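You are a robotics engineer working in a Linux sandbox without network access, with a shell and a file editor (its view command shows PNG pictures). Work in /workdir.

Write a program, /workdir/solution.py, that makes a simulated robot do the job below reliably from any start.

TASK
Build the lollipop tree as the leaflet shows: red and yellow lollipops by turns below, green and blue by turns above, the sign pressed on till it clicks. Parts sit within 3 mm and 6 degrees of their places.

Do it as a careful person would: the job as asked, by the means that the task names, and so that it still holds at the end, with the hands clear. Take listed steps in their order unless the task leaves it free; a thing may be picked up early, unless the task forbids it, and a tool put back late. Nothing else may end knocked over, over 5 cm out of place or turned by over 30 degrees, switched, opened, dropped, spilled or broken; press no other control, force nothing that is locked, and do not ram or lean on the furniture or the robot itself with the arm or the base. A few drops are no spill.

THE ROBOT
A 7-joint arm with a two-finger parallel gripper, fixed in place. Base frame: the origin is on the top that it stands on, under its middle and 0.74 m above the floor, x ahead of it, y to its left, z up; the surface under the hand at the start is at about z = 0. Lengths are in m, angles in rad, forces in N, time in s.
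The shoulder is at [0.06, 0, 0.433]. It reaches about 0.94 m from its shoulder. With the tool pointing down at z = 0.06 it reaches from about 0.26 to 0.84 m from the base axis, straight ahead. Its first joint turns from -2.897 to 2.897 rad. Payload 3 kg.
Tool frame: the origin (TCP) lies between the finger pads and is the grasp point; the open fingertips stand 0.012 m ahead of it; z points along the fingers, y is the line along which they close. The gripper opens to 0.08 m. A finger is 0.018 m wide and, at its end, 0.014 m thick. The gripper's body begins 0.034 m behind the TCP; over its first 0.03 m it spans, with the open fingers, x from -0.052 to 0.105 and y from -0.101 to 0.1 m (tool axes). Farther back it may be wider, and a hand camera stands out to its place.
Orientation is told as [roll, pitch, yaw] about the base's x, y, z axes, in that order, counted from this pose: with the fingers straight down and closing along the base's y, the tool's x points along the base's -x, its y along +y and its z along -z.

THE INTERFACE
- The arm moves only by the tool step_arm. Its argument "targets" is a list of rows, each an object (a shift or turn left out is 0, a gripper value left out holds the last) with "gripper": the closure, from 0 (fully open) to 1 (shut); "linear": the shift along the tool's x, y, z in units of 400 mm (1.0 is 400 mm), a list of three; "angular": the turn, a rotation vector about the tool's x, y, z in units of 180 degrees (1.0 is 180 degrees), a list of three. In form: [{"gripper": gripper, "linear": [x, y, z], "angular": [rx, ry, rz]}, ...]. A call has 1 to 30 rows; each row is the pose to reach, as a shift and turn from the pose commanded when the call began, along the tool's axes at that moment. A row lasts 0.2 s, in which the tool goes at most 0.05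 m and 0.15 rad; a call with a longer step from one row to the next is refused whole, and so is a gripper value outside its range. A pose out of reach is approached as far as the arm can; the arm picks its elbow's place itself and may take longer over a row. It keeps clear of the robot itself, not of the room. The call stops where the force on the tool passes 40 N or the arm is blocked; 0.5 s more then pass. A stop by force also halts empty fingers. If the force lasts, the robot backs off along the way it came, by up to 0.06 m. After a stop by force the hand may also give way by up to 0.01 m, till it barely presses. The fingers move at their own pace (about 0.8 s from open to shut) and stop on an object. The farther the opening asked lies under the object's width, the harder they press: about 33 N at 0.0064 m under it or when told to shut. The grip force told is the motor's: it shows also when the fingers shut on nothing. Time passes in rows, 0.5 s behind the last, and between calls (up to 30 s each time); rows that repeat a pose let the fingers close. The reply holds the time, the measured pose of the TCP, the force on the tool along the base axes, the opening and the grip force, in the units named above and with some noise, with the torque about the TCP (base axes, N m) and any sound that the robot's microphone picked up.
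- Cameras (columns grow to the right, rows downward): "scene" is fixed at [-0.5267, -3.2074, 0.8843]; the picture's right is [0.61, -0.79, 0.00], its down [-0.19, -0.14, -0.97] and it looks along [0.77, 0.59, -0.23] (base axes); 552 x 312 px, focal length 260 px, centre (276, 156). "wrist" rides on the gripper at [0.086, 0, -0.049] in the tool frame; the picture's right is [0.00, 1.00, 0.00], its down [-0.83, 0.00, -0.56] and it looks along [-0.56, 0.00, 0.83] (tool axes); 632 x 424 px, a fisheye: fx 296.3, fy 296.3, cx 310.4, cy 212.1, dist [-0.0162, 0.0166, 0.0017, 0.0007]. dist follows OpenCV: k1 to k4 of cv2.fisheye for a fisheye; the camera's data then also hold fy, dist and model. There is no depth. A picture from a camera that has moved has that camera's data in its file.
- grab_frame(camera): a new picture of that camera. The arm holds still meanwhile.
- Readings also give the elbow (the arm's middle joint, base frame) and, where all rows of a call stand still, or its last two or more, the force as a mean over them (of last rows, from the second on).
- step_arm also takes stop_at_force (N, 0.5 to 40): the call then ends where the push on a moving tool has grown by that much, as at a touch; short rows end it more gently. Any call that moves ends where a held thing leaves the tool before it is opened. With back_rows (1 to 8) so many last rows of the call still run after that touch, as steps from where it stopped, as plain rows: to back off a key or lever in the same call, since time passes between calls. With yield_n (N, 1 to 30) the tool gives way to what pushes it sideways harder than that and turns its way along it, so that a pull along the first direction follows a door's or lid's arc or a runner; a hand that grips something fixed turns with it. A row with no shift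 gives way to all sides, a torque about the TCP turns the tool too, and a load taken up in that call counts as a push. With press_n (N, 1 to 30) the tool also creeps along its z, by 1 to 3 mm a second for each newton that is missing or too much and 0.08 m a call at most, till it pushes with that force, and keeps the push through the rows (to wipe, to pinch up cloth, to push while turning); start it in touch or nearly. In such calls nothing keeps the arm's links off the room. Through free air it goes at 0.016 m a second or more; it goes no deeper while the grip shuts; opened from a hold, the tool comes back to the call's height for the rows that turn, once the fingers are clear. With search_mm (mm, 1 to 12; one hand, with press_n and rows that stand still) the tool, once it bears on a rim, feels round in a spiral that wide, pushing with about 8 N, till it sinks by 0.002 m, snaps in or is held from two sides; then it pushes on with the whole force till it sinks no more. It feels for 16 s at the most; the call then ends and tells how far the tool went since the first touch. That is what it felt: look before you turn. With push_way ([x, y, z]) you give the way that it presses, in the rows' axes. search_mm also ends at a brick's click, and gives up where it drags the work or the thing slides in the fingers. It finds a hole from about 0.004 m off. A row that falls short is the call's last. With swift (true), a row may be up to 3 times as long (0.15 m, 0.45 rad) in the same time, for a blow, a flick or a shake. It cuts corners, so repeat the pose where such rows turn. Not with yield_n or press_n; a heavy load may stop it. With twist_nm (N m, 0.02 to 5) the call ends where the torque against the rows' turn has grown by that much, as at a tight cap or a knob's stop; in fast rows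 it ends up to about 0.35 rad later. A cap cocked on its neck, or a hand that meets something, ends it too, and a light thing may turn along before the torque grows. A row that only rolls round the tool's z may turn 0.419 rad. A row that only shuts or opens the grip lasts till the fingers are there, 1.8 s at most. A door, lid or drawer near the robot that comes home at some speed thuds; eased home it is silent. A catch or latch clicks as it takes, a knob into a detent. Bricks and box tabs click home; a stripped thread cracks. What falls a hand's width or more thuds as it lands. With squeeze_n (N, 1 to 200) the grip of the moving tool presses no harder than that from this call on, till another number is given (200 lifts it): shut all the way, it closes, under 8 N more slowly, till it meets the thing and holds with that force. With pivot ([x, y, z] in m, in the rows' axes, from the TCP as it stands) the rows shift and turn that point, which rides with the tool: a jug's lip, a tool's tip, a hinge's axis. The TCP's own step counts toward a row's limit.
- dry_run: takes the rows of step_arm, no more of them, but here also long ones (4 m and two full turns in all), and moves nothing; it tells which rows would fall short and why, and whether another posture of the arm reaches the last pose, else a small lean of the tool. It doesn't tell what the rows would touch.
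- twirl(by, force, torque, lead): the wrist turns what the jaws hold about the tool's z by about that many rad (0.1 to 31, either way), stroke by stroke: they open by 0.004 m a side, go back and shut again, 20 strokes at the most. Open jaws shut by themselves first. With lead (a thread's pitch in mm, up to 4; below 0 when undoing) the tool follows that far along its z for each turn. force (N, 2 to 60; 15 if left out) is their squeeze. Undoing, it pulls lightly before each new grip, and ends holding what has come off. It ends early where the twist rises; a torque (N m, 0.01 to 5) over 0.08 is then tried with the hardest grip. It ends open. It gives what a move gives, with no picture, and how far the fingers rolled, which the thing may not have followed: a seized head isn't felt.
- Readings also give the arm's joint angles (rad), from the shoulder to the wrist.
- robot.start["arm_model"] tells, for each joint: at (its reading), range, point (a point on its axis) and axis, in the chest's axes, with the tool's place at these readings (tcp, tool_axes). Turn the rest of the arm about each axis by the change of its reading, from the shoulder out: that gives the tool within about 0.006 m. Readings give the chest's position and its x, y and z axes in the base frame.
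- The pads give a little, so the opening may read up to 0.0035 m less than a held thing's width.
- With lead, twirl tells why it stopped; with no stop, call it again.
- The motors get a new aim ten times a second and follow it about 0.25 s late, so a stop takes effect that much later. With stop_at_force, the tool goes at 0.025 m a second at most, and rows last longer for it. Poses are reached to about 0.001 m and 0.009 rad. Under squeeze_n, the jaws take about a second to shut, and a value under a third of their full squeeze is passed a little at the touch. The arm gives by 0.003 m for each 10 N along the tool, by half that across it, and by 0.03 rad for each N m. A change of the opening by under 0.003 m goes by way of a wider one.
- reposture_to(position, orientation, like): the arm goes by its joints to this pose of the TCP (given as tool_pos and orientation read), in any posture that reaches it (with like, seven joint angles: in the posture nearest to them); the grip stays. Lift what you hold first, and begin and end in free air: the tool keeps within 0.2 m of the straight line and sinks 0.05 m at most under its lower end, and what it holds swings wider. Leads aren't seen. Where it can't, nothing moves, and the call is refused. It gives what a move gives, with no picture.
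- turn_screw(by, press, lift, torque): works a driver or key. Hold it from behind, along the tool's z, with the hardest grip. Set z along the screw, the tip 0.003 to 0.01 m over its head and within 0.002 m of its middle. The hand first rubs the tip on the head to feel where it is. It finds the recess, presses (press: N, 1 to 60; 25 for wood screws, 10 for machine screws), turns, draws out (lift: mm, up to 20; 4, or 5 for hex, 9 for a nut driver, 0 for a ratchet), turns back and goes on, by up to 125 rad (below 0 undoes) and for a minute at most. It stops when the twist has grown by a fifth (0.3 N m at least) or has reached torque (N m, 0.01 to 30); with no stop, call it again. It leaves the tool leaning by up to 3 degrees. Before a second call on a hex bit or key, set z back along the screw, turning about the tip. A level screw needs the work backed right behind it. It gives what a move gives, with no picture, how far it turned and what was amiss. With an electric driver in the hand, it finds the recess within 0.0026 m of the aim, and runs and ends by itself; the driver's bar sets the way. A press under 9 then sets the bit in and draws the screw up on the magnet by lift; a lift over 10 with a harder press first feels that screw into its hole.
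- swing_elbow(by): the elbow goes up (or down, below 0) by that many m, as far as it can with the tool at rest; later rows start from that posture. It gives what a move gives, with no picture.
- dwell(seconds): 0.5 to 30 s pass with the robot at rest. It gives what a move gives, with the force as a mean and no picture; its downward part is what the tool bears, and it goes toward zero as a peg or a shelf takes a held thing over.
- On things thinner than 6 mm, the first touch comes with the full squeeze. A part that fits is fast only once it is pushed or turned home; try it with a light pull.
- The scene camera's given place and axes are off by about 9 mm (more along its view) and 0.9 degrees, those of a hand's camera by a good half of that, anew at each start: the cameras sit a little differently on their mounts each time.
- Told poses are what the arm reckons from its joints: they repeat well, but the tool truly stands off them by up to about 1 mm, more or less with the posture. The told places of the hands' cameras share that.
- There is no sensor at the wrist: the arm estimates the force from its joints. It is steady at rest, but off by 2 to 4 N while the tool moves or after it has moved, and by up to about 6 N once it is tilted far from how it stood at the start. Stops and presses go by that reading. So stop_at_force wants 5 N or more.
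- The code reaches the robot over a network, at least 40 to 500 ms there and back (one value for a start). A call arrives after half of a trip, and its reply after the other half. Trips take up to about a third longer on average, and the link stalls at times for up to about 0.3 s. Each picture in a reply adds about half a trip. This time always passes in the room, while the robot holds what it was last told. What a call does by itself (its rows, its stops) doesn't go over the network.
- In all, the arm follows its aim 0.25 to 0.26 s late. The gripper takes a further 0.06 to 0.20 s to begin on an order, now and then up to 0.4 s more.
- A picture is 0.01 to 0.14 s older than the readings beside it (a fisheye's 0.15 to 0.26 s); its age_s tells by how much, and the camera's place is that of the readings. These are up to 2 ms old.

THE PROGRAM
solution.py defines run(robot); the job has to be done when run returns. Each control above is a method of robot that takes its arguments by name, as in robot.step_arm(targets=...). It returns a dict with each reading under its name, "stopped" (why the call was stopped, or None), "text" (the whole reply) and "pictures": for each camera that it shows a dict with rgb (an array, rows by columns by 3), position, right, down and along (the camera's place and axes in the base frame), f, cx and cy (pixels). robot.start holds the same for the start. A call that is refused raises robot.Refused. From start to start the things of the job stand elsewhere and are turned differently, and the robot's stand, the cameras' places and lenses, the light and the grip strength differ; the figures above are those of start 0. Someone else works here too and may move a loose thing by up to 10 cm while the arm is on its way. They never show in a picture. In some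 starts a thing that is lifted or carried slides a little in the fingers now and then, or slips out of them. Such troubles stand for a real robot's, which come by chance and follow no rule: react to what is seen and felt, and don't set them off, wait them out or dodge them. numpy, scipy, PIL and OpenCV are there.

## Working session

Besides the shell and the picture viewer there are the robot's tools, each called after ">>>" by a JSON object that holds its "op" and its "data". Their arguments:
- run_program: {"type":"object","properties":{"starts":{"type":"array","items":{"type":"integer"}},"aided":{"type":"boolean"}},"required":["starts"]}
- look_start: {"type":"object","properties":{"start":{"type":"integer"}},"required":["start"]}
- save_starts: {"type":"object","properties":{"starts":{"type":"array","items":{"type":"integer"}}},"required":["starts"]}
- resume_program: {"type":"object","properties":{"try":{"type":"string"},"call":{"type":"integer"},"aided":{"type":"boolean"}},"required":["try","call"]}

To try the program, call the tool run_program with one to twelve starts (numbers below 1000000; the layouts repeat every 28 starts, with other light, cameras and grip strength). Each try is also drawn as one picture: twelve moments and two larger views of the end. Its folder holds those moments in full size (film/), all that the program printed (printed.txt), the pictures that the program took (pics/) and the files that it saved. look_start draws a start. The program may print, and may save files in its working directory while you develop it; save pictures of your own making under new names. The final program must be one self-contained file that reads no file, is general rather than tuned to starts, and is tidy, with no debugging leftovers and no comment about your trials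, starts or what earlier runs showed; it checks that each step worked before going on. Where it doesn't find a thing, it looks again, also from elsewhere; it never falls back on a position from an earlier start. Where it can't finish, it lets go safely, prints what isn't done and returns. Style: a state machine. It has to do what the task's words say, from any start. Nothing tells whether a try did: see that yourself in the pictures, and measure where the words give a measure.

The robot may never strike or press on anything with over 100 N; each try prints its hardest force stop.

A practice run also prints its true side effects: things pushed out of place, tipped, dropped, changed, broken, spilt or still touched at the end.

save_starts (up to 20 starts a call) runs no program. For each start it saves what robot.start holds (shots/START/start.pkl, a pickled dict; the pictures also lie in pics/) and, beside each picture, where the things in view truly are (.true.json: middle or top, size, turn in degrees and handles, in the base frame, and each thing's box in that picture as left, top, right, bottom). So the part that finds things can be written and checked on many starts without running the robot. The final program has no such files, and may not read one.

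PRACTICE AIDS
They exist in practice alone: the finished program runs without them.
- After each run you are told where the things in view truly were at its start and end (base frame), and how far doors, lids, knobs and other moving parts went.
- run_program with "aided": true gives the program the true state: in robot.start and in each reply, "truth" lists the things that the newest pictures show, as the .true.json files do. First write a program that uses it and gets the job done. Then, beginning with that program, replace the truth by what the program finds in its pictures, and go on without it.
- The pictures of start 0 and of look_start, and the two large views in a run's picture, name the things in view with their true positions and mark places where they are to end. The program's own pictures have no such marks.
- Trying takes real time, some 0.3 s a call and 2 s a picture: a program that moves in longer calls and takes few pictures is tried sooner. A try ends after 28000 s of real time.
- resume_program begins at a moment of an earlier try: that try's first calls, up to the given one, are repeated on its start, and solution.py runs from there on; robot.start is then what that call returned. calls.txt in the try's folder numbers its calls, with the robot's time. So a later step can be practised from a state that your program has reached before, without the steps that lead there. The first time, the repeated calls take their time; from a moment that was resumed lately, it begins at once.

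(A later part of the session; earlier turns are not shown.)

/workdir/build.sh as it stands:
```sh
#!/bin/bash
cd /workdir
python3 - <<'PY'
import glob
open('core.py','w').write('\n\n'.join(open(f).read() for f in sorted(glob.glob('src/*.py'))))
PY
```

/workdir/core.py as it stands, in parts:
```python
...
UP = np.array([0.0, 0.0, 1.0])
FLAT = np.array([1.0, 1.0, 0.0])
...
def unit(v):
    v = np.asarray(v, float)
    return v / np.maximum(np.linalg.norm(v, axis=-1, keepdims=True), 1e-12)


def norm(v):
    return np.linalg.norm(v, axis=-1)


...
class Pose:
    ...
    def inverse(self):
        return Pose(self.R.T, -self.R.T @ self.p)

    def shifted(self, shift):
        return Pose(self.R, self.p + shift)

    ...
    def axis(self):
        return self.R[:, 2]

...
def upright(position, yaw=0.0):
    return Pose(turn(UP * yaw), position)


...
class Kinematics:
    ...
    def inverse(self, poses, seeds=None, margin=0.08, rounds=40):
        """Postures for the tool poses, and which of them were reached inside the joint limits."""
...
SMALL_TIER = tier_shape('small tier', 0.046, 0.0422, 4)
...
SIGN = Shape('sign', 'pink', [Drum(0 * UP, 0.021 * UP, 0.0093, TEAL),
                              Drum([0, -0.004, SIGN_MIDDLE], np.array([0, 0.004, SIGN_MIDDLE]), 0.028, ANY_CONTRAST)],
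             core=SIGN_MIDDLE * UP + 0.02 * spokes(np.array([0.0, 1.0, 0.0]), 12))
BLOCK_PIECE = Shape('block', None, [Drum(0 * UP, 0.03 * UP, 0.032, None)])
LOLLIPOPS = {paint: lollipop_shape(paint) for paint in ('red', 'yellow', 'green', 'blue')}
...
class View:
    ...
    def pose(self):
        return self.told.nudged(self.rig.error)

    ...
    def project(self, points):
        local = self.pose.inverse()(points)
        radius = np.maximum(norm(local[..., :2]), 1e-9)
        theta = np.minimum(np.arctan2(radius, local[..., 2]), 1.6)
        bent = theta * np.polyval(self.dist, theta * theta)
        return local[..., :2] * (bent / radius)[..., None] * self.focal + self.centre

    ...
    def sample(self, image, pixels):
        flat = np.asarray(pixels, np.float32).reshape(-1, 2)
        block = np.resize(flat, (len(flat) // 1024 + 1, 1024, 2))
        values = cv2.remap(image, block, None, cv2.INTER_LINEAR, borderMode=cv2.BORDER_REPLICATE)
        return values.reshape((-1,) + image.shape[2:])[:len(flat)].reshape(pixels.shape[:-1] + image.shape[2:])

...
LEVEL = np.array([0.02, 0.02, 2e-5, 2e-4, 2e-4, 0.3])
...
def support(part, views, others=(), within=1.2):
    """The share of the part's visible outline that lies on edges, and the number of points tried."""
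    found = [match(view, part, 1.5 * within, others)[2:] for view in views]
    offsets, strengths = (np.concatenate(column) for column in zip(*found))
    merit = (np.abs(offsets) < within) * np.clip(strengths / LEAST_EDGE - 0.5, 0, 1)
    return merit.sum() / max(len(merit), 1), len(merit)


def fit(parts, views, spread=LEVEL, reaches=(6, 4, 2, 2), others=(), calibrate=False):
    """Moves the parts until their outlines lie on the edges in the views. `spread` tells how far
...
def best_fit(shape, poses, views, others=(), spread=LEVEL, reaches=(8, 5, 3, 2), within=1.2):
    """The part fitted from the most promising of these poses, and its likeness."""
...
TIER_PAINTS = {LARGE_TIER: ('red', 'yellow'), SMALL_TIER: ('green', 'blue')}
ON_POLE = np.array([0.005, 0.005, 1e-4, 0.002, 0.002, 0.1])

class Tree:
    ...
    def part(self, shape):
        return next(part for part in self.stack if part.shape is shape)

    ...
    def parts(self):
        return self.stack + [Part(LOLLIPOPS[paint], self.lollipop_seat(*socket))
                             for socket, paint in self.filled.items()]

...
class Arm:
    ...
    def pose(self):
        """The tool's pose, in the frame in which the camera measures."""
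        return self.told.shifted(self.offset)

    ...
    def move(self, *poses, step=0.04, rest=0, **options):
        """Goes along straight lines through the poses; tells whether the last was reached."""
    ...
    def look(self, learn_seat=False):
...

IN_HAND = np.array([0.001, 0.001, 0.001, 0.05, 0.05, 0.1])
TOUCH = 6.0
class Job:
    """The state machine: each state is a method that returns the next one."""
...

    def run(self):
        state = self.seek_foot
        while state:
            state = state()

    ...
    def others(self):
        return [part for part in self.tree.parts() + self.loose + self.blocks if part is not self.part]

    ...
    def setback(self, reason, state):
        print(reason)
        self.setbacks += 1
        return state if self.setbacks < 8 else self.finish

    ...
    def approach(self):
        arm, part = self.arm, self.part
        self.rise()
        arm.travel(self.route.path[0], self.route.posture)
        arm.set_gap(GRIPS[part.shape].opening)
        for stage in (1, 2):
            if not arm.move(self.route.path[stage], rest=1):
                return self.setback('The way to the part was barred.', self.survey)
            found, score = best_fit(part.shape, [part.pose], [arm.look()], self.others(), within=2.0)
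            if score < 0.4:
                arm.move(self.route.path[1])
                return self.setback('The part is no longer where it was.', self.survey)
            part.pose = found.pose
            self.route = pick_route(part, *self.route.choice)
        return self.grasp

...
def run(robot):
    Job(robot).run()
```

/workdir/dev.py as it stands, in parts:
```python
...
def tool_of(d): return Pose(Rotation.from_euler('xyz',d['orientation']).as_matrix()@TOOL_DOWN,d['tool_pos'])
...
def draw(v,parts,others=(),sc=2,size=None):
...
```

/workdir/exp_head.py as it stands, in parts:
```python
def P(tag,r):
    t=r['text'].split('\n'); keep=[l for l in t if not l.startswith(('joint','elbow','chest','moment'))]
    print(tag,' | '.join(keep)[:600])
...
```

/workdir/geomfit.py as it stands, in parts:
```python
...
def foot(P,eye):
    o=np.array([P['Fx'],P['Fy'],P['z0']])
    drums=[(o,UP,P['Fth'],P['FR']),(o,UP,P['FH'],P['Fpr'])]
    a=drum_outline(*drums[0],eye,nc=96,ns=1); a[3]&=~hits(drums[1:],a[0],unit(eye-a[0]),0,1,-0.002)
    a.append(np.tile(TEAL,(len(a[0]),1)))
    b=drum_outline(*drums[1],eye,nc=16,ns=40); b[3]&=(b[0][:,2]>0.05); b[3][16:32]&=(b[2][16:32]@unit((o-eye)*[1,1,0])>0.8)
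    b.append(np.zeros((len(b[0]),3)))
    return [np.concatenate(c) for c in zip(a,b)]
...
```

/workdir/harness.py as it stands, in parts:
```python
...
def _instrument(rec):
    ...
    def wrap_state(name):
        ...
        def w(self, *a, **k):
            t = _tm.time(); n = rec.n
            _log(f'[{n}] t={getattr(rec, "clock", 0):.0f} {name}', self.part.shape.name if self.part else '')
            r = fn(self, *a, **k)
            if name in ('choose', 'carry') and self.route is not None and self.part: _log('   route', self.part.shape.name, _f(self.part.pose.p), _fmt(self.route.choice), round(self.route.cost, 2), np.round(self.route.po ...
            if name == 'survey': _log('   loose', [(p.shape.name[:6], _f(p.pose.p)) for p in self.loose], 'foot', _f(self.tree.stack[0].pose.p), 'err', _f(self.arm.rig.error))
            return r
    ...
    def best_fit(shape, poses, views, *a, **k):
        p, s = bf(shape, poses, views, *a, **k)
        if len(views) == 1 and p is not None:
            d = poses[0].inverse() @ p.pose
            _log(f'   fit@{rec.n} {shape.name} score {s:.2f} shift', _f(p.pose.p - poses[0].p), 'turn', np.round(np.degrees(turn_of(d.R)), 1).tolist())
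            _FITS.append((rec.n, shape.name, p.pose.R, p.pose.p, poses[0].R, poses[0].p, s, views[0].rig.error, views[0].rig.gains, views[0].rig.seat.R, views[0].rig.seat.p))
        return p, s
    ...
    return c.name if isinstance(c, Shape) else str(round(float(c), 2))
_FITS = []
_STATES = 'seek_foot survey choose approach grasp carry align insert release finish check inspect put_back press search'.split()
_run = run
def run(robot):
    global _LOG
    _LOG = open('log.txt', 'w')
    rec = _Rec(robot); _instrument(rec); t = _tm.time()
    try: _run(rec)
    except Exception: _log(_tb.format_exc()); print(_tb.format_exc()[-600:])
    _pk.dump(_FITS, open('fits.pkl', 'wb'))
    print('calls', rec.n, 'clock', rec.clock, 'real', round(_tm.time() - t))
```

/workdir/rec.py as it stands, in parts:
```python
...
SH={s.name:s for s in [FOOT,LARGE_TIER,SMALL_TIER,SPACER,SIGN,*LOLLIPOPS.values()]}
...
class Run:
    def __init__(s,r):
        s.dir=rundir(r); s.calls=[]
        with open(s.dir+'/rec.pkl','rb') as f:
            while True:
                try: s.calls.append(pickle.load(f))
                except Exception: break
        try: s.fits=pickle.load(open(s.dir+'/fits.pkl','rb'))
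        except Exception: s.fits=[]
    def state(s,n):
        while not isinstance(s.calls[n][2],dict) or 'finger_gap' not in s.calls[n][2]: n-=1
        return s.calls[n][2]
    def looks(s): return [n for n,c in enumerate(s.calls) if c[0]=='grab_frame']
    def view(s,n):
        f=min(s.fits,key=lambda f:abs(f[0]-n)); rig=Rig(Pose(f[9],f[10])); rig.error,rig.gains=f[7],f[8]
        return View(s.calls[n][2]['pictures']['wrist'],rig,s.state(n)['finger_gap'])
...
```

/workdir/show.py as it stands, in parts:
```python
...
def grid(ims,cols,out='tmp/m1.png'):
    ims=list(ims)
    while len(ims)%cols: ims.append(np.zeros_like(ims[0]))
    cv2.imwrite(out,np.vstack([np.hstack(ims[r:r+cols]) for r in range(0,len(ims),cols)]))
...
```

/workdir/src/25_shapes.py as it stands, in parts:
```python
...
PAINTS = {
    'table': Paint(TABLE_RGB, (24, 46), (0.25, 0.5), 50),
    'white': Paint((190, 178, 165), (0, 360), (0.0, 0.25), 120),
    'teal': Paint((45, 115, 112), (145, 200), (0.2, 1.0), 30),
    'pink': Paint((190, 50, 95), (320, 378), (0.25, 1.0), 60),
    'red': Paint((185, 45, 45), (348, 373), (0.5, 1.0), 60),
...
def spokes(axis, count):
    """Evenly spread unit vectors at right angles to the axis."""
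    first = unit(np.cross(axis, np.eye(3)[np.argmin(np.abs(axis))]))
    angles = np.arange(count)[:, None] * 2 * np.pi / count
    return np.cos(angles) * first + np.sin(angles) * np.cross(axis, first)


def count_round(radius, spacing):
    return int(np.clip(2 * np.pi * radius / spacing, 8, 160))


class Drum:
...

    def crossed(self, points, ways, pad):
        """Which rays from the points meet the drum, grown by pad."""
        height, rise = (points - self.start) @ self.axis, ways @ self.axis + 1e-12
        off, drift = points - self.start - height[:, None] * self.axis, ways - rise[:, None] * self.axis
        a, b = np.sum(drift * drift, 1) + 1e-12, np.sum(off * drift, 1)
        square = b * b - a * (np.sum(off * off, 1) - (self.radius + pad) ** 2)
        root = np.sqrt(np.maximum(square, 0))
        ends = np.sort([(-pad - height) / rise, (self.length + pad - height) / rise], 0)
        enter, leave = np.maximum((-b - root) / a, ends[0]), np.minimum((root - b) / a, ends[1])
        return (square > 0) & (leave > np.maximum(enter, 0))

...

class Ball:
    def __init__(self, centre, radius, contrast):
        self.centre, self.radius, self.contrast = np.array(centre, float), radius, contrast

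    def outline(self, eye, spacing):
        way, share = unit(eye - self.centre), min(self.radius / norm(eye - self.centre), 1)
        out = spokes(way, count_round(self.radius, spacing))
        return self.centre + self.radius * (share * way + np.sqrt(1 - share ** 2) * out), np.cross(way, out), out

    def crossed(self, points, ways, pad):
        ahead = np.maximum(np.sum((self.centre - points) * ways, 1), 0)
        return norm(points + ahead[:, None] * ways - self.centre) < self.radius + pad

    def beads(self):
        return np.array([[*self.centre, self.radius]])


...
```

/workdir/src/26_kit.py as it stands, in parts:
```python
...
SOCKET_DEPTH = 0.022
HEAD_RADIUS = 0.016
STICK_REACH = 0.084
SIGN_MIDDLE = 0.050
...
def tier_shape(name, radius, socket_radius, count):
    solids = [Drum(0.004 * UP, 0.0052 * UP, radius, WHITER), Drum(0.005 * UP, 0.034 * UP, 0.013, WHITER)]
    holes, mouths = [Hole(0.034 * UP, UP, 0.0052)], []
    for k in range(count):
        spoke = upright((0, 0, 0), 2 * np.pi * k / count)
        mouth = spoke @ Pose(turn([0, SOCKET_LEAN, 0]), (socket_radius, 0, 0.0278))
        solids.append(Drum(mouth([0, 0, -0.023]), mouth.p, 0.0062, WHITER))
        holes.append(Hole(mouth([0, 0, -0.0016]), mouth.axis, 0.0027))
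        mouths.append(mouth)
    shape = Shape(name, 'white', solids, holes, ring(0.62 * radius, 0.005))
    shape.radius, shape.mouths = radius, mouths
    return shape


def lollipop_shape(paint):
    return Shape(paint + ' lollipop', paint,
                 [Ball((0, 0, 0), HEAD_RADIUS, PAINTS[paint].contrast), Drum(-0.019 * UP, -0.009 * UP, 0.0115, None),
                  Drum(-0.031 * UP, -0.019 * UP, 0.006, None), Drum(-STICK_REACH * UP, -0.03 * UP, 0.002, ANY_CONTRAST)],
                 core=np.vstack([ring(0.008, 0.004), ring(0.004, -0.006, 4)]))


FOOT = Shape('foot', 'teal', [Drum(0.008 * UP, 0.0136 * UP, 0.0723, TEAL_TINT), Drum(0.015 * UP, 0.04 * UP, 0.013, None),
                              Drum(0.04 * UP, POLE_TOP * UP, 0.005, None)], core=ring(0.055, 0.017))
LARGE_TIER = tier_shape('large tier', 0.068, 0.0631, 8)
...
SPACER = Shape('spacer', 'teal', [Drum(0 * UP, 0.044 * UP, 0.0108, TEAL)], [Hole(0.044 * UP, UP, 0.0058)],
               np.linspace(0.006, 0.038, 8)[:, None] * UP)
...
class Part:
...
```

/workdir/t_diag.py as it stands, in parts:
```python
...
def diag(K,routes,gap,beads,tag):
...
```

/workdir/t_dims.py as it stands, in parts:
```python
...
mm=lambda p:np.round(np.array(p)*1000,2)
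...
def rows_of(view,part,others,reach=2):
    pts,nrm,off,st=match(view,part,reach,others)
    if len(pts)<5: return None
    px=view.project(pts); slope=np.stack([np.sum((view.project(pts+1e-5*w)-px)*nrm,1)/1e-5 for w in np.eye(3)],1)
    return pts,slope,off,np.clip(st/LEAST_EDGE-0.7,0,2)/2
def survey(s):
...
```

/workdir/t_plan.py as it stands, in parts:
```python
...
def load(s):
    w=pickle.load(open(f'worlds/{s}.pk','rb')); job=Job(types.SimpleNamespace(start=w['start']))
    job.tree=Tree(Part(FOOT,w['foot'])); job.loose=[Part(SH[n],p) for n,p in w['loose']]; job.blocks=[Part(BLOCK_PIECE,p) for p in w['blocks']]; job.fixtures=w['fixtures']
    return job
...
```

```bash
cd /workdir; sed -i 's/Drum(0.004 \* UP, 0.0052 \* UP, radius, WHITER), Drum(0.005 \* UP, 0.034 \* UP, 0.013, WHITER)/Drum(0.0046 * UP, 0.0052 * UP, radius, WHITER), Drum(0.005 * UP, 0.034 * UP, 0.0138, WHITER)/; s/mouth.p, 0.0062,/mouth.p, 0.0063,/; s/UP, UP, 0.0052)/UP, UP, 0.0051)/' src/26_kit.py; ./build.sh; cat > t_a.py <<'E'
from t_dims import *
R=Run('013'); sv,P=survey('013'); rig=sv[0].rig; foot=P[0]
print('gap',R.state(37)['finger_gap'],R.state(63)['finger_gap'],'err',mm(rig.error),'foot',mm(foot.pose.p))
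FREE=np.array([0.005,0.005,0.002,2e-4,2e-4,0.1]); FREE6=np.array([0.005,0.005,0.005,.03,.03,0.1])
def V(ns):
    vs=[R.view(n) for n in ns]
    for v in vs: v.rig=rig
    return vs
def fitted(shape,pose,ns,spread,others=()):
    f=Part(shape,pose); fit([f],V(ns),spread,others=others); return f
def tool(n):
    st=R.state(n); return tool_of(st)
for n in R.looks()[1:9]+[42,44,46]:
    held=[p for p in R.parts(n) if p.shape is LARGE_TIER]; print('  foot',n,mm(fitted(FOOT,foot.pose,[n],FREE,held).pose.p),mm(fitted(FOOT,foot.pose,[n],LEVEL,held).pose.p))
for n in (31,33,38,42,44,46):
    p=[p for p in R.parts(n) if p.shape is LARGE_TIER][0]; f=fitted(LARGE_TIER,p.pose,[n],FREE6); v=V([n])[0]; h=v.tool.inverse()@f.pose
    print('  L',n,'world',mm(f.pose.p),mm(f.pose.axis),'hold',mm(h.p),mm(h.axis),round(support(f,[v])[0],2))
off=v.tool.p-tool(46).p; print('L bottom at 47',mm((tool(47).shifted(off)@h).p),'true centre ~ +(-1.1,0.8)')
L=[p for p in R.parts(72) if p.shape is LARGE_TIER][0]
for ns in ([52],[68],[70],[72],[68,70,72]):
    held=[p for p in R.parts(ns[-1]) if p.shape is SPACER]+[foot]; f=fitted(LARGE_TIER,L.pose,ns,FREE,held); g=fitted(LARGE_TIER,f.pose,ns,FREE6,held); print('  L',ns,mm(f.pose.p),mm(g.pose.p),mm(g.pose.axis))
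S=R.parts(59)[0]
for ns in (R.looks()[1:9],[57],[59],[57,59]):
    f=fitted(SPACER,S.pose,ns,FREE); print('  spacer',ns,mm(f.pose.p),mm(fitted(SPACER,S.pose,ns,LEVEL).pose.p))
off=V([59])[0].tool.p-tool(59).p; h=tool(61).shifted(off).inverse()@f.pose; print('hold',mm(h.p))
off=V([72])[0].tool.p-tool(72).p; print('spacer bottom at 73',mm((tool(73).shifted(off)@h).p),'true centre ~ +(-2,0)')
for n in (64,68,70,72):
    v=V([n])[0]; f=fitted(SPACER,v.tool@h,[n],np.array([.001,.001,.001,.01,.01,.01])); hh=v.tool.inverse()@f.pose; print('  in hand',n,mm(hh.p),mm(hh.axis),mm((tool(73).shifted(off)@hh).p))
E
python3 t_a.py
```

```text
gap 0.0238 0.02 err [ 1.34 -2.94 -4.27  3.51 -2.44 -2.38] foot [ 530.8  -125.87   -0.01]
  foot 6 [ 530.25 -126.05   -1.15] [ 530.37 -125.72   -0.01]
  foot 9 [ 530.98 -125.82   -0.16] [ 530.99 -125.79   -0.01]
  foot 12 [ 530.84 -126.19   -0.11] [ 530.81 -126.2    -0.01]
  foot 15 [ 530.89 -125.62   -0.67] [ 530.72 -125.59   -0.01]
  foot 18 [ 530.86 -125.27   -0.84] [ 530.77 -125.52   -0.01]
  foot 21 [ 530.66 -125.74   -0.15] [ 530.65 -125.79   -0.01]
  foot 24 [ 530.85 -125.93    0.22] [ 530.78 -125.9    -0.01]
  foot 27 [ 530.81 -125.89   -0.59] [ 530.97 -125.94   -0.01]
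  foot 42 [ 530.84 -125.76    0.4 ] [ 530.84 -125.76   -0.01]
  foot 44 [ 530.61 -125.88    0.2 ] [ 530.61 -125.88   -0.01]
  foot 46 [ 530.16 -125.9     0.52] [ 530.17 -125.9    -0.01]
  L 31 world [ 725.31 -276.63   -0.23] [  -0.5    -0.33 1000.  ] hold [  0.5    0.29 151.26] [   -1.02     0.14 -1000.  ] 0.97
  L 33 world [ 725.58 -276.26    0.49] [  -1.56   -1.27 1000.  ] hold [ 0.27  0.32 68.68] [   -0.35    -0.92 -1000.  ] 0.96
  L 38 world [ 726.1  -275.46  116.57] [ -5.05   0.15 999.99] hold [-0.11  0.06 34.15] [   6.95   -1.94 -999.97] 0.77
  L 42 world [ 531.16 -125.76  365.68] [  4.72   2.6  999.99] hold [-0.02  0.06 34.27] [   4.61   -0.12 -999.99] 0.62
  L 44 world [ 532.03 -125.58  231.38] [  -1.12   -1.56 1000.  ] hold [-0.09  0.07 34.2 ] [   6.35   -0.97 -999.98] 0.68
  L 46 world [ 531.33 -126.21  192.11] [  -0.72   -1.26 1000.  ] hold [-0.09  0.07 34.17] [   6.72   -1.01 -999.98] 0.72
L bottom at 47 [ 530.88 -126.14  191.71] true centre ~ +(-1.1,0.8)
  L [52] [ 531.11 -125.74   40.  ] [ 531.12 -125.75   40.03] [  2.28   3.92 999.99]
  L [68] [ 532.05 -125.38   40.07] [ 532.15 -125.33   40.3 ] [ -1.99   8.56 999.96]
  L [70] [ 531.73 -125.62   40.09] [ 531.71 -125.62   40.07] [   1.53   -2.1  1000.  ]
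  L [72] [ 531.68 -125.81   40.19] [ 531.68 -125.82   40.19] [   0.9    -2.34 1000.  ]
  L [68, 70, 72] [ 531.75 -125.71   40.17] [ 531.75 -125.72   40.17] [   0.71   -2.29 1000.  ]
  spacer [6, 9, 12, 15, 18, 21, 24, 27] [359.95  82.67  11.78] [360.04  82.6   12.01]
  spacer [57] [359.14  82.63  10.62] [360.08  82.64  12.01]
  spacer [59] [360.34  82.27  12.75] [359.37  82.31  12.01]
  spacer [57, 59] [360.32  82.34  12.74] [359.55  82.36  12.01]
hold [17.55  0.65 35.28]
spacer bottom at 73 [ 532.23 -125.85  192.69] true centre ~ +(-2,0)
  in hand 64 [17.8  -0.15 35.06] [-430.44  -10.22 -902.56] [ 532.69 -125.13  192.81]
  in hand 68 [17.67  0.1  35.07] [-431.53   -2.99 -902.1 ] [ 532.53 -125.35  192.84]
  in hand 70 [17.79 -0.23 35.1 ] [-429.31   -3.89 -903.15] [ 532.68 -125.04  192.78]
  in hand 72 [17.78  0.04 35.12] [-430.1   -10.85 -902.71] [ 532.61 -125.31  192.76]
```

```bash
cd /workdir; tail -3 runs/014_start2/calls.txt; ls runs/014_start2; python3 - <<'E'
s=open('harness.py').read()
s=s.replace("            r = fn(self, *a, **k)\n","            _SNAP[n] = (name, _dumps(self)); _pk.dump((n, name, _SNAP[n][1]), _SF); _SF.flush()\n            r = fn(self, *a, **k)\n")
s=s.replace("_FITS = []\n","""_FITS = []; _SNAP = {}; _SF = None
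import io as _io
_SH = {s.name: s for s in [FOOT, LARGE_TIER, SMALL_TIER, SPACER, SIGN, BLOCK_PIECE, *LOLLIPOPS.values()]}
def _dumps(job):
    f = _io.BytesIO(); p = _pk.Pickler(f)
    def pid(o):
        if isinstance(o, Shape): return ('shape', o.name)
        if isinstance(o, _Rec): return ('robot',)
        if isinstance(o, View): return ('none',)
        if isinstance(o, type) and o.__name__ in globals() and globals()[o.__name__] is o: return ('class', o.__name__)
        if o is job: return ('job',)
    p.persistent_id = pid; p.dump(job.__dict__); return f.getvalue()
def _loads(b, rec):
    job = Job.__new__(Job); u = _pk.Unpickler(_io.BytesIO(b))
    u.persistent_load = lambda k: {'shape': lambda: _SH[k[1]], 'robot': lambda: rec, 'none': lambda: None, 'class': lambda: globals()[k[1]], 'job': lambda: job}[k[0]]()
    job.__dict__.update(u.load()); return job
def _snaps(run):
    out = []
    with open(f'/workdir/runs/{run}/states.pkl', 'rb') as f:
        while True:
            try: out.append(_pk.load(f))
            except Exception: return out
def _resume(rec, run, n, name=None):
    n, name, b = [s for s in _snaps(run) if s[0] == n and name in (None, s[1])][0]
    job = _loads(b, rec); rec.n = n
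    _pk.dump(('resumed', {}, (run, n)), rec.f)
    if 'experiment' in globals(): return experiment(job)
    job.run(getattr(job, name))
""")
s=s.replace("global _LOG\n","global _LOG, _SF\n    _SF = open('states.pkl', 'wb')\n")
s=s.replace("try: _run(rec)","try: _resume(rec, *_RESUME) if '_RESUME' in globals() else _run(rec)")
open('harness.py','w').write(s)
s=open('rec.py').read()
s=s.replace("        try: s.fits=","""        if len(s.calls)>1 and s.calls[1][0]=='resumed':
            r,n=s.calls[1][2]; old=Run(r); s.calls=old.calls[:n+1]+s.calls[2:]; s.old=[f for f in old.fits if f[0]<=n]
        try: s.fits=getattr(s,'old',[])+""")
open('rec.py','w').write(s)
E
cat > mk.sh <<'E'
#!/bin/bash
# mk.sh [run call [state]] ; EXP=file adds an experiment(job)
cd /workdir; ./build.sh; cat core.py harness.py $EXP > solution.py
if [ -n "$1" ]; then echo "_RESUME = ('$1', $2${3:+, '$3'})" >> solution.py; fi
python3 -c "import solution"
E
python3 - <<'E'
s=open('/workdir/src/70_job.py').read()
s=s.replace("""    def run(self):
        state = self.seek_foot
        while state:""","""    def run(self, state):
        while state:""").replace("    Job(robot).run()","    job = Job(robot)\n    job.run(job.seek_foot)")
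s=s.replace("IN_HAND = np.array([0.001, 0.001, 0.001, 0.05, 0.05, 0.1])","IN_HAND = np.array([0.001, 0.001, 0.001, 0.01, 0.01, 0.1])\nSTANDING = np.array([0.01, 0.01, 0.001, 0.01, 0.01, 0.2])")
s=s.replace("""        for stage in (1, 2):
            if not arm.move(self.route.path[stage], rest=1):
                return self.setback('The way to the part was barred.', self.survey)
            found, score = best_fit(part.shape, [part.pose], [arm.look()], self.others(), within=2.0)
""","""        views = []
        for stage in (1, 2):
            if not arm.move(self.route.path[stage], rest=1):
                return self.setback('The way to the part was barred.', self.survey)
            views.append(arm.look())
            found, score = best_fit(part.shape, [part.pose], views, self.others(), STANDING, within=2.0)
""")
open('/workdir/src/70_job.py','w').write(s)
s=open('/workdir/src/45_tree.py').read()
s=s.replace("ON_POLE = np.array([0.005, 0.005, 1e-4, 0.002, 0.002, 0.1])","ON_POLE = np.array([0.005, 0.005, 0.001, 0.003, 0.003, 0.1])")
open('/workdir/src/45_tree.py','w').write(s)
s=open('/workdir/harness.py').read()
s=s.replace("if len(views) == 1 and p is not None:","if len(views) <= 3 and p is not None:")
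open('/workdir/harness.py','w').write(s)
E
./mk.sh
```

```text
74 108.0 s step_arm
75 132.6 s step_arm
76 132.8 s grab_frame
calls.txt
film
film.png
pics
printed.txt
solution.py
```

>>> {"op": "run_program", "data": {"starts": [2]}}

```text
start 2: the program ran to its end; ended at 257 s after 175 calls; force stops 0; side effects: lt low pop4 is still touched; picture: runs/017_start2/film.png
truly, at the start (base frame, m): tree foot middle [0.531, -0.127, 0.093], turned 154.0 degrees; large lollipop middle [0.638, -0.536, 0.055], turned 105.0 degrees; large lollipop middle [0.28, 0.022, 0.055], turned -174.0 degrees; large lollipop middle [0.577, -0.502, 0.055], turned -175.0 degrees; large lollipop middle [0.291, -0.045, 0.055], turned -94.0 degrees; large lollipop middle [0.212, 0.009, 0.055], turned -54.0 degrees; large lollipop middle [0.613, -0.443, 0.055], turned -55.0 degrees; large lollipop middle [0.32, -0.004, 0.055], turned 26.0 degrees; large lollipop middle [0.589, -0.549, 0.055], turned 25.0 degrees; large tier middle [0.725, -0.277, 0.017], turned 163.0 degrees; large lollipop middle [0.24, 0.051, 0.055], turned 146.0 degrees; large lollipop middle [0.625, -0.491, 0.055], turned 145.0 degrees; large lollipop middle [0.565, -0.456, 0.055], turned -175.0 degrees; large lollipop middle [0.252, -0.018, 0.055], turned -94.0 degrees; small tier middle [0.47, 0.032, 0.017], turned 135.0 degrees; spacer tube middle [0.36, 0.082, 0.034], turned 114.0 degrees
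truly, at the end (base frame, m): tree foot middle [0.531, -0.127, 0.093], turned 154.0 degrees; large lollipop middle [0.638, -0.536, 0.055], turned 105.0 degrees; large lollipop middle [0.507, -0.198, 0.094], turned -146.0 degrees; large lollipop middle [0.577, -0.502, 0.055], turned -175.0 degrees; large lollipop middle [0.62, -0.158, 0.367], turned -44.0 degrees; large lollipop middle [0.212, 0.009, 0.055], turned -54.0 degrees; large lollipop middle [0.613, -0.443, 0.055], turned -55.0 degrees; large lollipop middle [0.32, -0.004, 0.055], turned 26.0 degrees; large lollipop middle [0.589, -0.549, 0.055], turned 25.0 degrees; large tier middle [0.531, -0.126, 0.057], turned -154.0 degrees; large lollipop middle [0.24, 0.051, 0.055], turned 146.0 degrees; large lollipop middle [0.625, -0.491, 0.055], turned 145.0 degrees; large lollipop middle [0.565, -0.456, 0.055], turned -175.0 degrees; large lollipop middle [0.252, -0.018, 0.055], turned -94.0 degrees; small tier middle [0.531, -0.126, 0.135], turned 116.0 degrees; swirl sign middle [0.531, -0.127, 0.208], turned -155.0 degrees
insert short 0.0003 None []
insert short -0.0002 None []
insert short 0.0004 None []
insert short 0.0011 stopped in row 13: the force on the tool changed by as much as was asked; the commanded pose now lies on the row's line, as far along as the tool got ['snap']
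insert short 0.0017 stopped in row 17: the force on the tool changed by as much as was asked; the commanded pose now lies on the row's line, as far along as the tool got []
The tree is no longer where it was.
calls 175 clock 256.4 real 355
```

```bash
cd /workdir; sed -n '/approach sign/,$p' runs/017_start2/log.txt | cut -c1-200
```

```text
[107] t=156 approach sign
   fit@112 sign score 0.97 shift [1.4, -0.8, 0.7] turn [-0.0, 0.2, -0.6]
   fit@114 sign score 0.95 shift [-0.6, -0.1, 1.4] turn [-0.0, 0.1, -0.0]
[114] t=166 grasp sign
[118] t=172 carry sign
   fit@119 sign score 0.95 shift [0.2, 0.0, -1.3] turn [0.0, 0.6, -0.0]
   route sign [331.6, 145.6, 118.0] 0.0 0.0 [-0.2  -0.01  0.    2.13 -0.18  1.26 -0.57] 7.6s
[121] t=177 align sign
   fit@123 sign score 0.93 shift [0.1, 0.1, -0.4] turn [0.1, 0.5, -0.0]
   fit@123 small tier score 0.78 shift [0.1, 0.4, 0.4] turn [-0.0, 0.1, -0.4]
   fit@125 sign score 0.94 shift [-0.2, -0.0, 0.4] turn [0.0, -0.4, -0.0]
   fit@125 small tier score 0.79 shift [-0.0, 0.1, 0.5] turn [-0.0, 0.1, -0.3]
   fit@127 sign score 0.94 shift [0.0, 0.0, 0.1] turn [0.0, -0.1, 0.0]
   fit@127 small tier score 0.80 shift [0.1, 0.1, -0.1] turn [-0.0, 0.0, 0.1]
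[127] t=181 insert sign
   call 129 step_arm stopped: stopped in row 13: the force on the tool changed by as much as was asked; the commanded pose now lies on the row's line, as far along as the tool got heard: snap [0.2, -0
[129] t=186 release sign
[133] t=189 choose 
   route yellow lollipop [279.2, 22.7, 89.0] (0.17 (-0.38 0.0)) 2.4 [ 0.13 -0.33 -0.02  2.46 -0.03  1.39 -0.05] 5.5s
[133] t=189 approach yellow lollipop
   fit@138 yellow lollipop score 0.69 shift [1.4, 0.5, 1.2] turn [-0.0, -0.0, 0.0]
   fit@140 yellow lollipop score 0.85 shift [-1.9, -1.1, 3.5] turn [1.3, 0.2, 0.0]
[140] t=203 grasp yellow lollipop
[144] t=209 carry yellow lollipop
   fit@145 yellow lollipop score 0.83 shift [0.3, 0.0, -1.4] turn [0.3, -0.3, -0.0]
   route yellow lollipop [279.3, 21.4, 197.9] ((large tier 4.0) 2.44) 0.19 [-0.48 -0.03  0.    2.15 -0.02  1.2  -1.22] 6.4s
[147] t=214 align yellow lollipop
   fit@149 yellow lollipop score 0.87 shift [-0.4, 0.1, 0.2] turn [-0.8, -0.3, 0.0]
   fit@149 large tier score 0.98 shift [0.1, -1.1, 1.1] turn [-0.1, 0.0, -0.2]
   fit@151 yellow lollipop score 0.84 shift [0.3, 0.5, -0.4] turn [-0.2, -0.0, -0.0]
   fit@151 large tier score 0.90 shift [-0.4, -0.0, 0.9] turn [0.1, -0.1, -0.1]
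   fit@153 yellow lollipop score 0.76 shift [-0.4, -0.5, 0.3] turn [0.0, -0.1, 0.0]
   fit@153 large tier score 0.93 shift [0.5, -0.0, 0.9] turn [0.0, -0.1, -0.0]
[153] t=218 insert yellow lollipop
   call 155 step_arm stopped: stopped in row 17: the force on the tool changed by as much as was asked; the commanded pose now lies on the row's line, as far along as the tool got heard: None [0.2, -2
[155] t=224 release yellow lollipop
[159] t=227 choose 
   route yellow lollipop [290.8, -43.8, 89.0] (1.92 (0.4 0.0)) 2.21 [-0.33 -0.42 -0.01  2.57  0.31  1.27 -2.39] 6.5s
[159] t=227 approach yellow lollipop
   fit@164 yellow lollipop score 0.95 shift [1.5, -2.4, 3.3] turn [-0.2, 0.8, -0.0]
   fit@166 yellow lollipop score 0.90 shift [-0.6, 1.3, -1.5] turn [0.3, -0.2, -0.0]
[166] t=243 grasp yellow lollipop
[170] t=250 carry yellow lollipop
   fit@171 yellow lollipop score 0.84 shift [0.1, -0.0, 0.1] turn [0.2, 0.0, 0.0]
   route yellow lollipop [291.0, -45.3, 200.9] ((large tier 6.0) 1.22) 0.0 [-0.29  0.77  0.01  1.    0.03  2.12 -3.09] 7.1s
[173] t=255 align yellow lollipop
   fit@175 yellow lollipop score 0.79 shift [0.5, -0.1, -0.3] turn [0.0, -0.2, -0.0]
   fit@175 large tier score 0.00 shift [1.0, 1.9, -0.0] turn [-0.0, -0.0, 0.0]
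   SETBACK The tree is no longer where it was. | None
[175] t=256 finish yellow lollipop
```

```bash
cd /workdir; python3 rec.py 017 3 1 90,0,440,424 127 140 153 159r 166 175
```

```text
(no output)
```

View /workdir/tmp/m1.png

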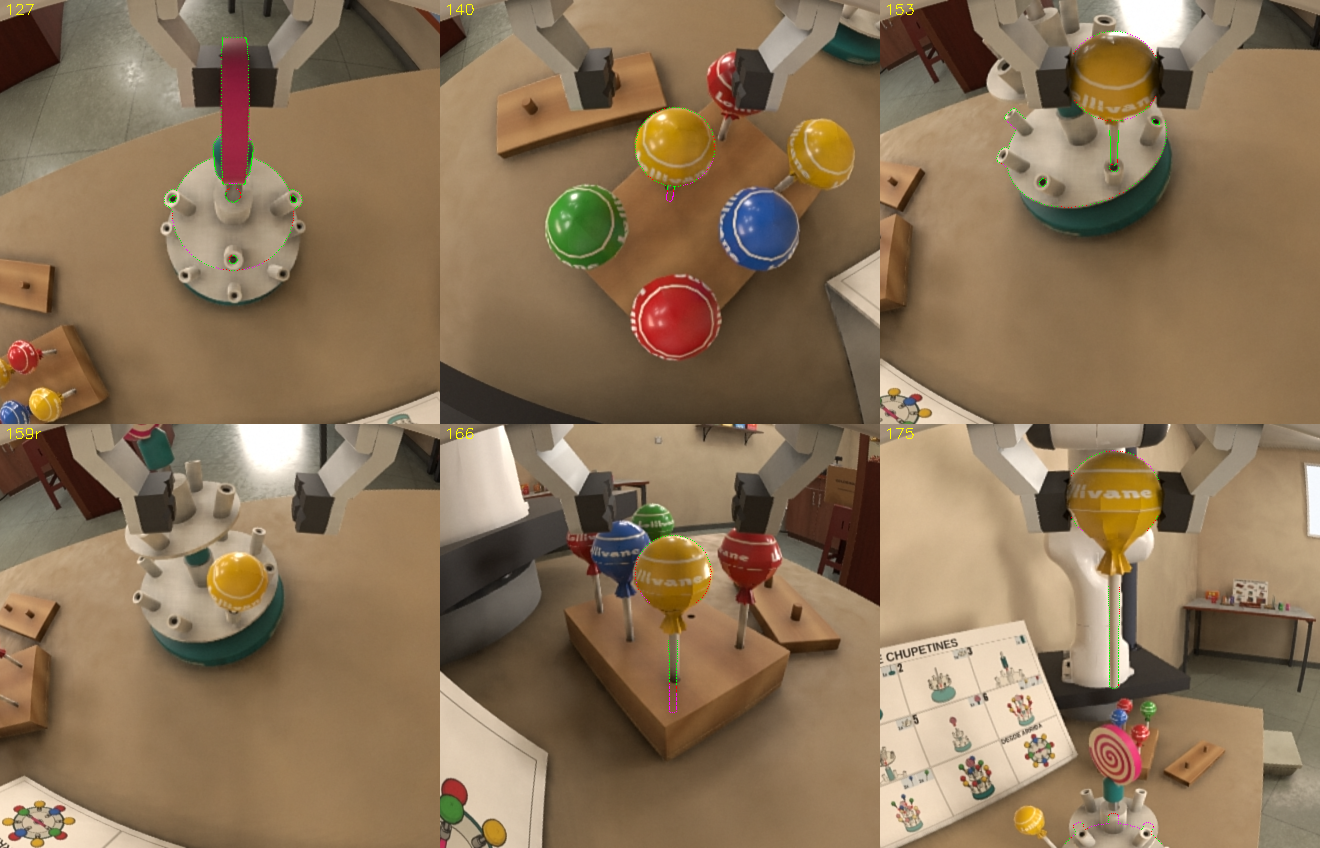

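```bash
cd /workdir; python3 - <<'E'
from rec import *
R=Run('017'); ims=[]
def crop(n,box,sc,ov):
    v=R.view(n); P=[p for p in R.parts(n) if 'lolli' in p.shape.name] if ov else []
    im=draw(v,P,P,sc=sc); x,y,w,h=[int(b*sc) for b in box]; return np.ascontiguousarray(im[y:y+h,x:x+w])
ims=[crop(171,(260,10,130,270),3.3,0),crop(171,(260,10,130,270),3.3,1),crop(153,(260,10,130,270),3.3,1)]
show.grid(ims,3)
E
```

```text
(no output)
```

View /workdir/tmp/m1.png

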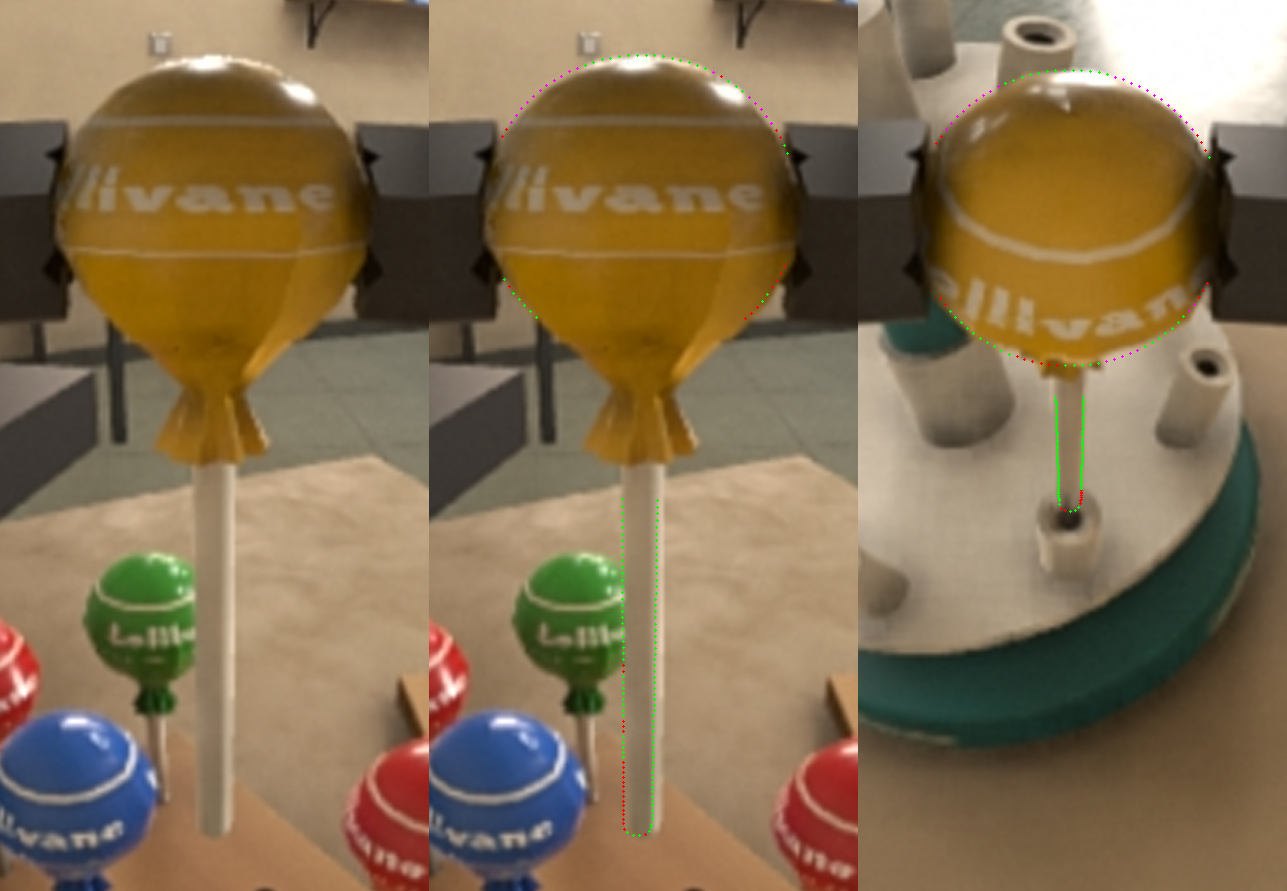

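```bash
cd /workdir; python3 - <<'E'
s=open('src/25_shapes.py').read()
a=s.index("class Ball:"); b=s.index("    def crossed(self, points, ways, pad):\n        ahead")
s=s[:a]+'''class Ball:
    """A nearly round body about the origin. `girth` lists how far it reaches out in directions
    that run evenly from straight down to straight up."""

    def __init__(self, girth, contrast):
        self.centre, self.girth, self.contrast = np.zeros(3), np.array(girth), contrast
        self.radius = self.girth[len(girth) // 2]

    def outline(self, eye, spacing):
        way, share = unit(eye), min(self.radius / norm(eye), 1)
        out = spokes(way, count_round(self.radius, spacing))
        normals = share * way + np.sqrt(1 - share ** 2) * out
        reach = np.interp(np.arcsin(normals[:, 2]), np.linspace(-np.pi / 2, np.pi / 2, len(self.girth)), self.girth)
        return reach[:, None] * normals, np.cross(way, out), out

'''+s[b:]
s=s.replace("return norm(points + ahead[:, None] * ways - self.centre) < self.radius + pad","return norm(points + ahead[:, None] * ways - self.centre) < self.girth.min() + pad")
open('src/25_shapes.py','w').write(s)
s=open('src/26_kit.py').read()
s=s.replace("Ball((0, 0, 0), HEAD_RADIUS, PAINTS[paint].contrast)","Ball(HEAD_GIRTH, PAINTS[paint].contrast)").replace("HEAD_RADIUS = 0.016\n","HEAD_GIRTH = np.array([16.0, 16.0, 16.0, 16.0, 16.0, 16.0, 16.0, 16.0, 16.0]) / 1000\nSTICK_RADIUS = 0.002\n").replace("-0.03 * UP, 0.002, ANY","-0.03 * UP, STICK_RADIUS, ANY")
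open('src/26_kit.py','w').write(s)
E
./build.sh; cat > t_lol.py <<'E'
from t_dims import *
import scipy.sparse as sp
R=Run('017'); rig=R.view(140).rig
snaps=[]
def V(n): v=R.view(n); v.rig=rig; return v
w=pickle.load(open('worlds/2.pk','rb')); loose=[Part(SH[n],p) for n,p in w['loose'] if 'lolli' in n]; blocks=[Part(BLOCK_PIECE,p) for p in w['blocks']]
cols={};prior={};data=[]
def col(n,sig): prior[n]=sig; return cols.setdefault(n,len(cols))
knots=np.linspace(-np.pi/2,np.pi/2,len(HEAD_GIRTH))
def add(key,part,v,others,sig,vk):
    r=rows_of(v,part,others,3)
    if r is None: return
    pts,slope,off,w=r; J={}; a=slope@part.pose.R; b=np.cross(pts-part.pose.p,slope)@part.pose.R
    for k in range(3): J[col((key,k),sig[k])]=a[:,k]; J[col((key,3+k),sig[3+k])]=b[:,k]; J[col(('view',vk,k),.0003)]=slope[:,k]
    L=part.pose.inverse()(pts); head=L[:,2]>-.02; n=unit(L); el=np.arcsin(n[:,2])
    for k in range(len(knots)): J[col(f'g{k}',.002 if k<len(knots)-1 else 1e-6)]=head*np.sum(a*n,1)*np.interp(el,knots,np.eye(len(knots))[k])
    J[col('stick r',.001)]=~head*np.sum(a*unit(L*FLAT),1); J[col('tip',.003)]=(L[:,2]<-STICK_REACH+1e-5)*-a[:,2]
    data.append((J,off,w))
for i,p in enumerate(loose):
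    ns=R.looks()[1:9]+[112,114,138,140]+([164,166] if norm((p.pose.p-[.279,.022,0])*FLAT)>.02 else [])
    vs=[V(n) for n in ns]; p.pose=upright(p.pose.p*FLAT+.089*UP); fit([p],vs,np.array([.005,.005,1e-5,.02,.02,.001]),(5,4,3,3),loose+blocks)
    print(p.shape.paint,mm(p.pose.p),np.degrees(np.arccos(p.pose.axis[2])).round(1),end='; ')
    for n,v in zip(ns,vs): add(i,p,v,loose+blocks,[.003,.003,.0001,.02,.02,.001],n)
for ns in ([145,149,151],[171,175]):
    for n in ns:
        p=[p for p in R.parts(n) if 'lolli' in p.shape.name][0]; v=V(n); fit([p],[v],np.array([.002,.002,.002,.03,.03,.001]),(4,3,3)); add(('hand',n),p,v,[],[.002,.002,.002,.03,.03,.001],n)
I=[];K=[];X=[];n=0
for J,off,w in data:
    for c,v in J.items(): I.append(np.arange(n,n+len(off)));K.append(np.full(len(off),c));X.append(v)
    n+=len(off)
A=sp.csr_matrix((np.concatenate(X),(np.concatenate(I),np.concatenate(K)))); y=np.concatenate([d[1] for d in data]); w=np.concatenate([d[2] for d in data])
Pm=np.diag([prior[k]**-2. for k in cols]); x=np.zeros(len(cols))
for sc in (2,1.5,1,.7,.5,.5):
    W=A.T.multiply(w/(1+((y-A@x)/sc)**2)**1.5/0.3**2/4).tocsr(); H=(W@A).toarray()+Pm; x=np.linalg.solve(H,W@y)
sd=np.sqrt(np.diag(np.linalg.inv(H)))
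print('\nmedian abs res',np.median(np.abs(y)[w>.5]),np.median(np.abs(y-A@x)[w>.5]))
print({k:f'{x[c]*1e3:.2f}+-{sd[c]*1e3:.2f}' for k,c in cols.items() if isinstance(k,str)})
print(mm(HEAD_GIRTH+[x[cols[f'g{k}']] for k in range(len(knots))]))
E
python3 t_lol.py
```

```text
red [320.3  -2.5  89. ] 0.8; red [ 577.47 -500.92   89.  ] 1.2; red [ 638.2  -534.05   89.  ] 0.6; red [212.46   9.88  89.  ] 1.1; yellow [ 613.67 -442.65   89.  ] 1.2; yellow [291.6  -44.38  89.  ] 1.8; yellow [ 589.66 -548.69   89.  ] 0.1; yellow [281.34  21.79  89.  ] 2.1; green [ 565.25 -453.77   89.  ] 0.5; green [240.98  51.24  89.  ] 0.7; blue [ 624.83 -489.11   89.  ] 1.4; blue [251.82 -16.64  89.  ] 2.2; 
median abs res 0.5511228911897573 0.3885980718665031
{'g0': '0.00+-2.00', 'g1': '-0.00+-2.00', 'g2': '-0.69+-0.11', 'g3': '-0.22+-0.06', 'g4': '0.36+-0.04', 'g5': '0.38+-0.05', 'g6': '0.45+-0.08', 'g7': '0.71+-0.12', 'g8': '0.00+-0.00', 'stick r': '-0.01+-0.02', 'tip': '-0.89+-1.17'}
[16.   16.   15.31 15.78 16.36 16.38 16.45 16.71 16.  ]
```

```bash
cd /workdir; cat > t_b.py <<'E'
from t_dims import *
R=Run('017'); ims=[]
for n in (171,166,145):
    p=[p for p in R.parts(n) if 'lolli' in p.shape.name][0]; v=R.view(n); eye=v.pose.p
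    way=unit(p.pose.p-eye); up=unit(p.pose.axis-way*(p.pose.axis@way)); rt=np.cross(way,up)
    g=np.mgrid[0.02:-0.035:-0.0001,-0.02:0.02:0.0001]; pts=p.pose.p+g[0][...,None]*up+g[1][...,None]*rt
    im=np.ascontiguousarray(v.sample(v.rgb,v.project(pts))[:,:,::-1].astype(np.uint8))
    for r in (150,160): 
        for a in np.arange(0,6.28,.1): cv2.circle(im,(int(200+r*np.cos(a)),int(200+r*np.sin(a))),1,(255,0,0) if r==160 else (0,255,0),-1)
    print(n,np.degrees(np.arccos(-way@p.pose.axis)),norm(p.pose.p-eye),mm((v.tool.inverse()@p.pose).p),R.state(n)['finger_gap']); ims.append(im)
for n,pos in ((140,(240.98,51.24,89)),(140,(212.46,9.88,89)),(166,(320.3,-2.5,89))):
    v=R.view(n); eye=v.pose.p; c=np.array(pos)/1000
    way=unit(c-eye); up=unit(UP-way*(UP@way)); rt=np.cross(way,up)
    pts=c+g[0][...,None]*up+g[1][...,None]*rt
    im=np.ascontiguousarray(v.sample(v.rgb,v.project(pts))[:,:,::-1].astype(np.uint8))
    for r in (150,160): 
        for a in np.arange(0,6.28,.1): cv2.circle(im,(int(200+r*np.cos(a)),int(200+r*np.sin(a))),1,(255,0,0) if r==160 else (0,255,0),-1)
    print(n,np.degrees(np.arccos(-way@UP))); ims.append(im)
show.grid(ims,3)
E
python3 t_b.py
```

```text
171 83.64641956432956 0.10379643243354854 [ 0.02  0.19 -0.23] 0.031
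166 68.7508754554075 0.12604552858042248 [-0.05  0.26 36.8 ] 0.0444
145 38.23547375202195 0.10580543792209761 [-1.14 -0.22  1.79] 0.0302
140 18.22084802036598
140 8.688854326182856
166 73.01945014665478
```

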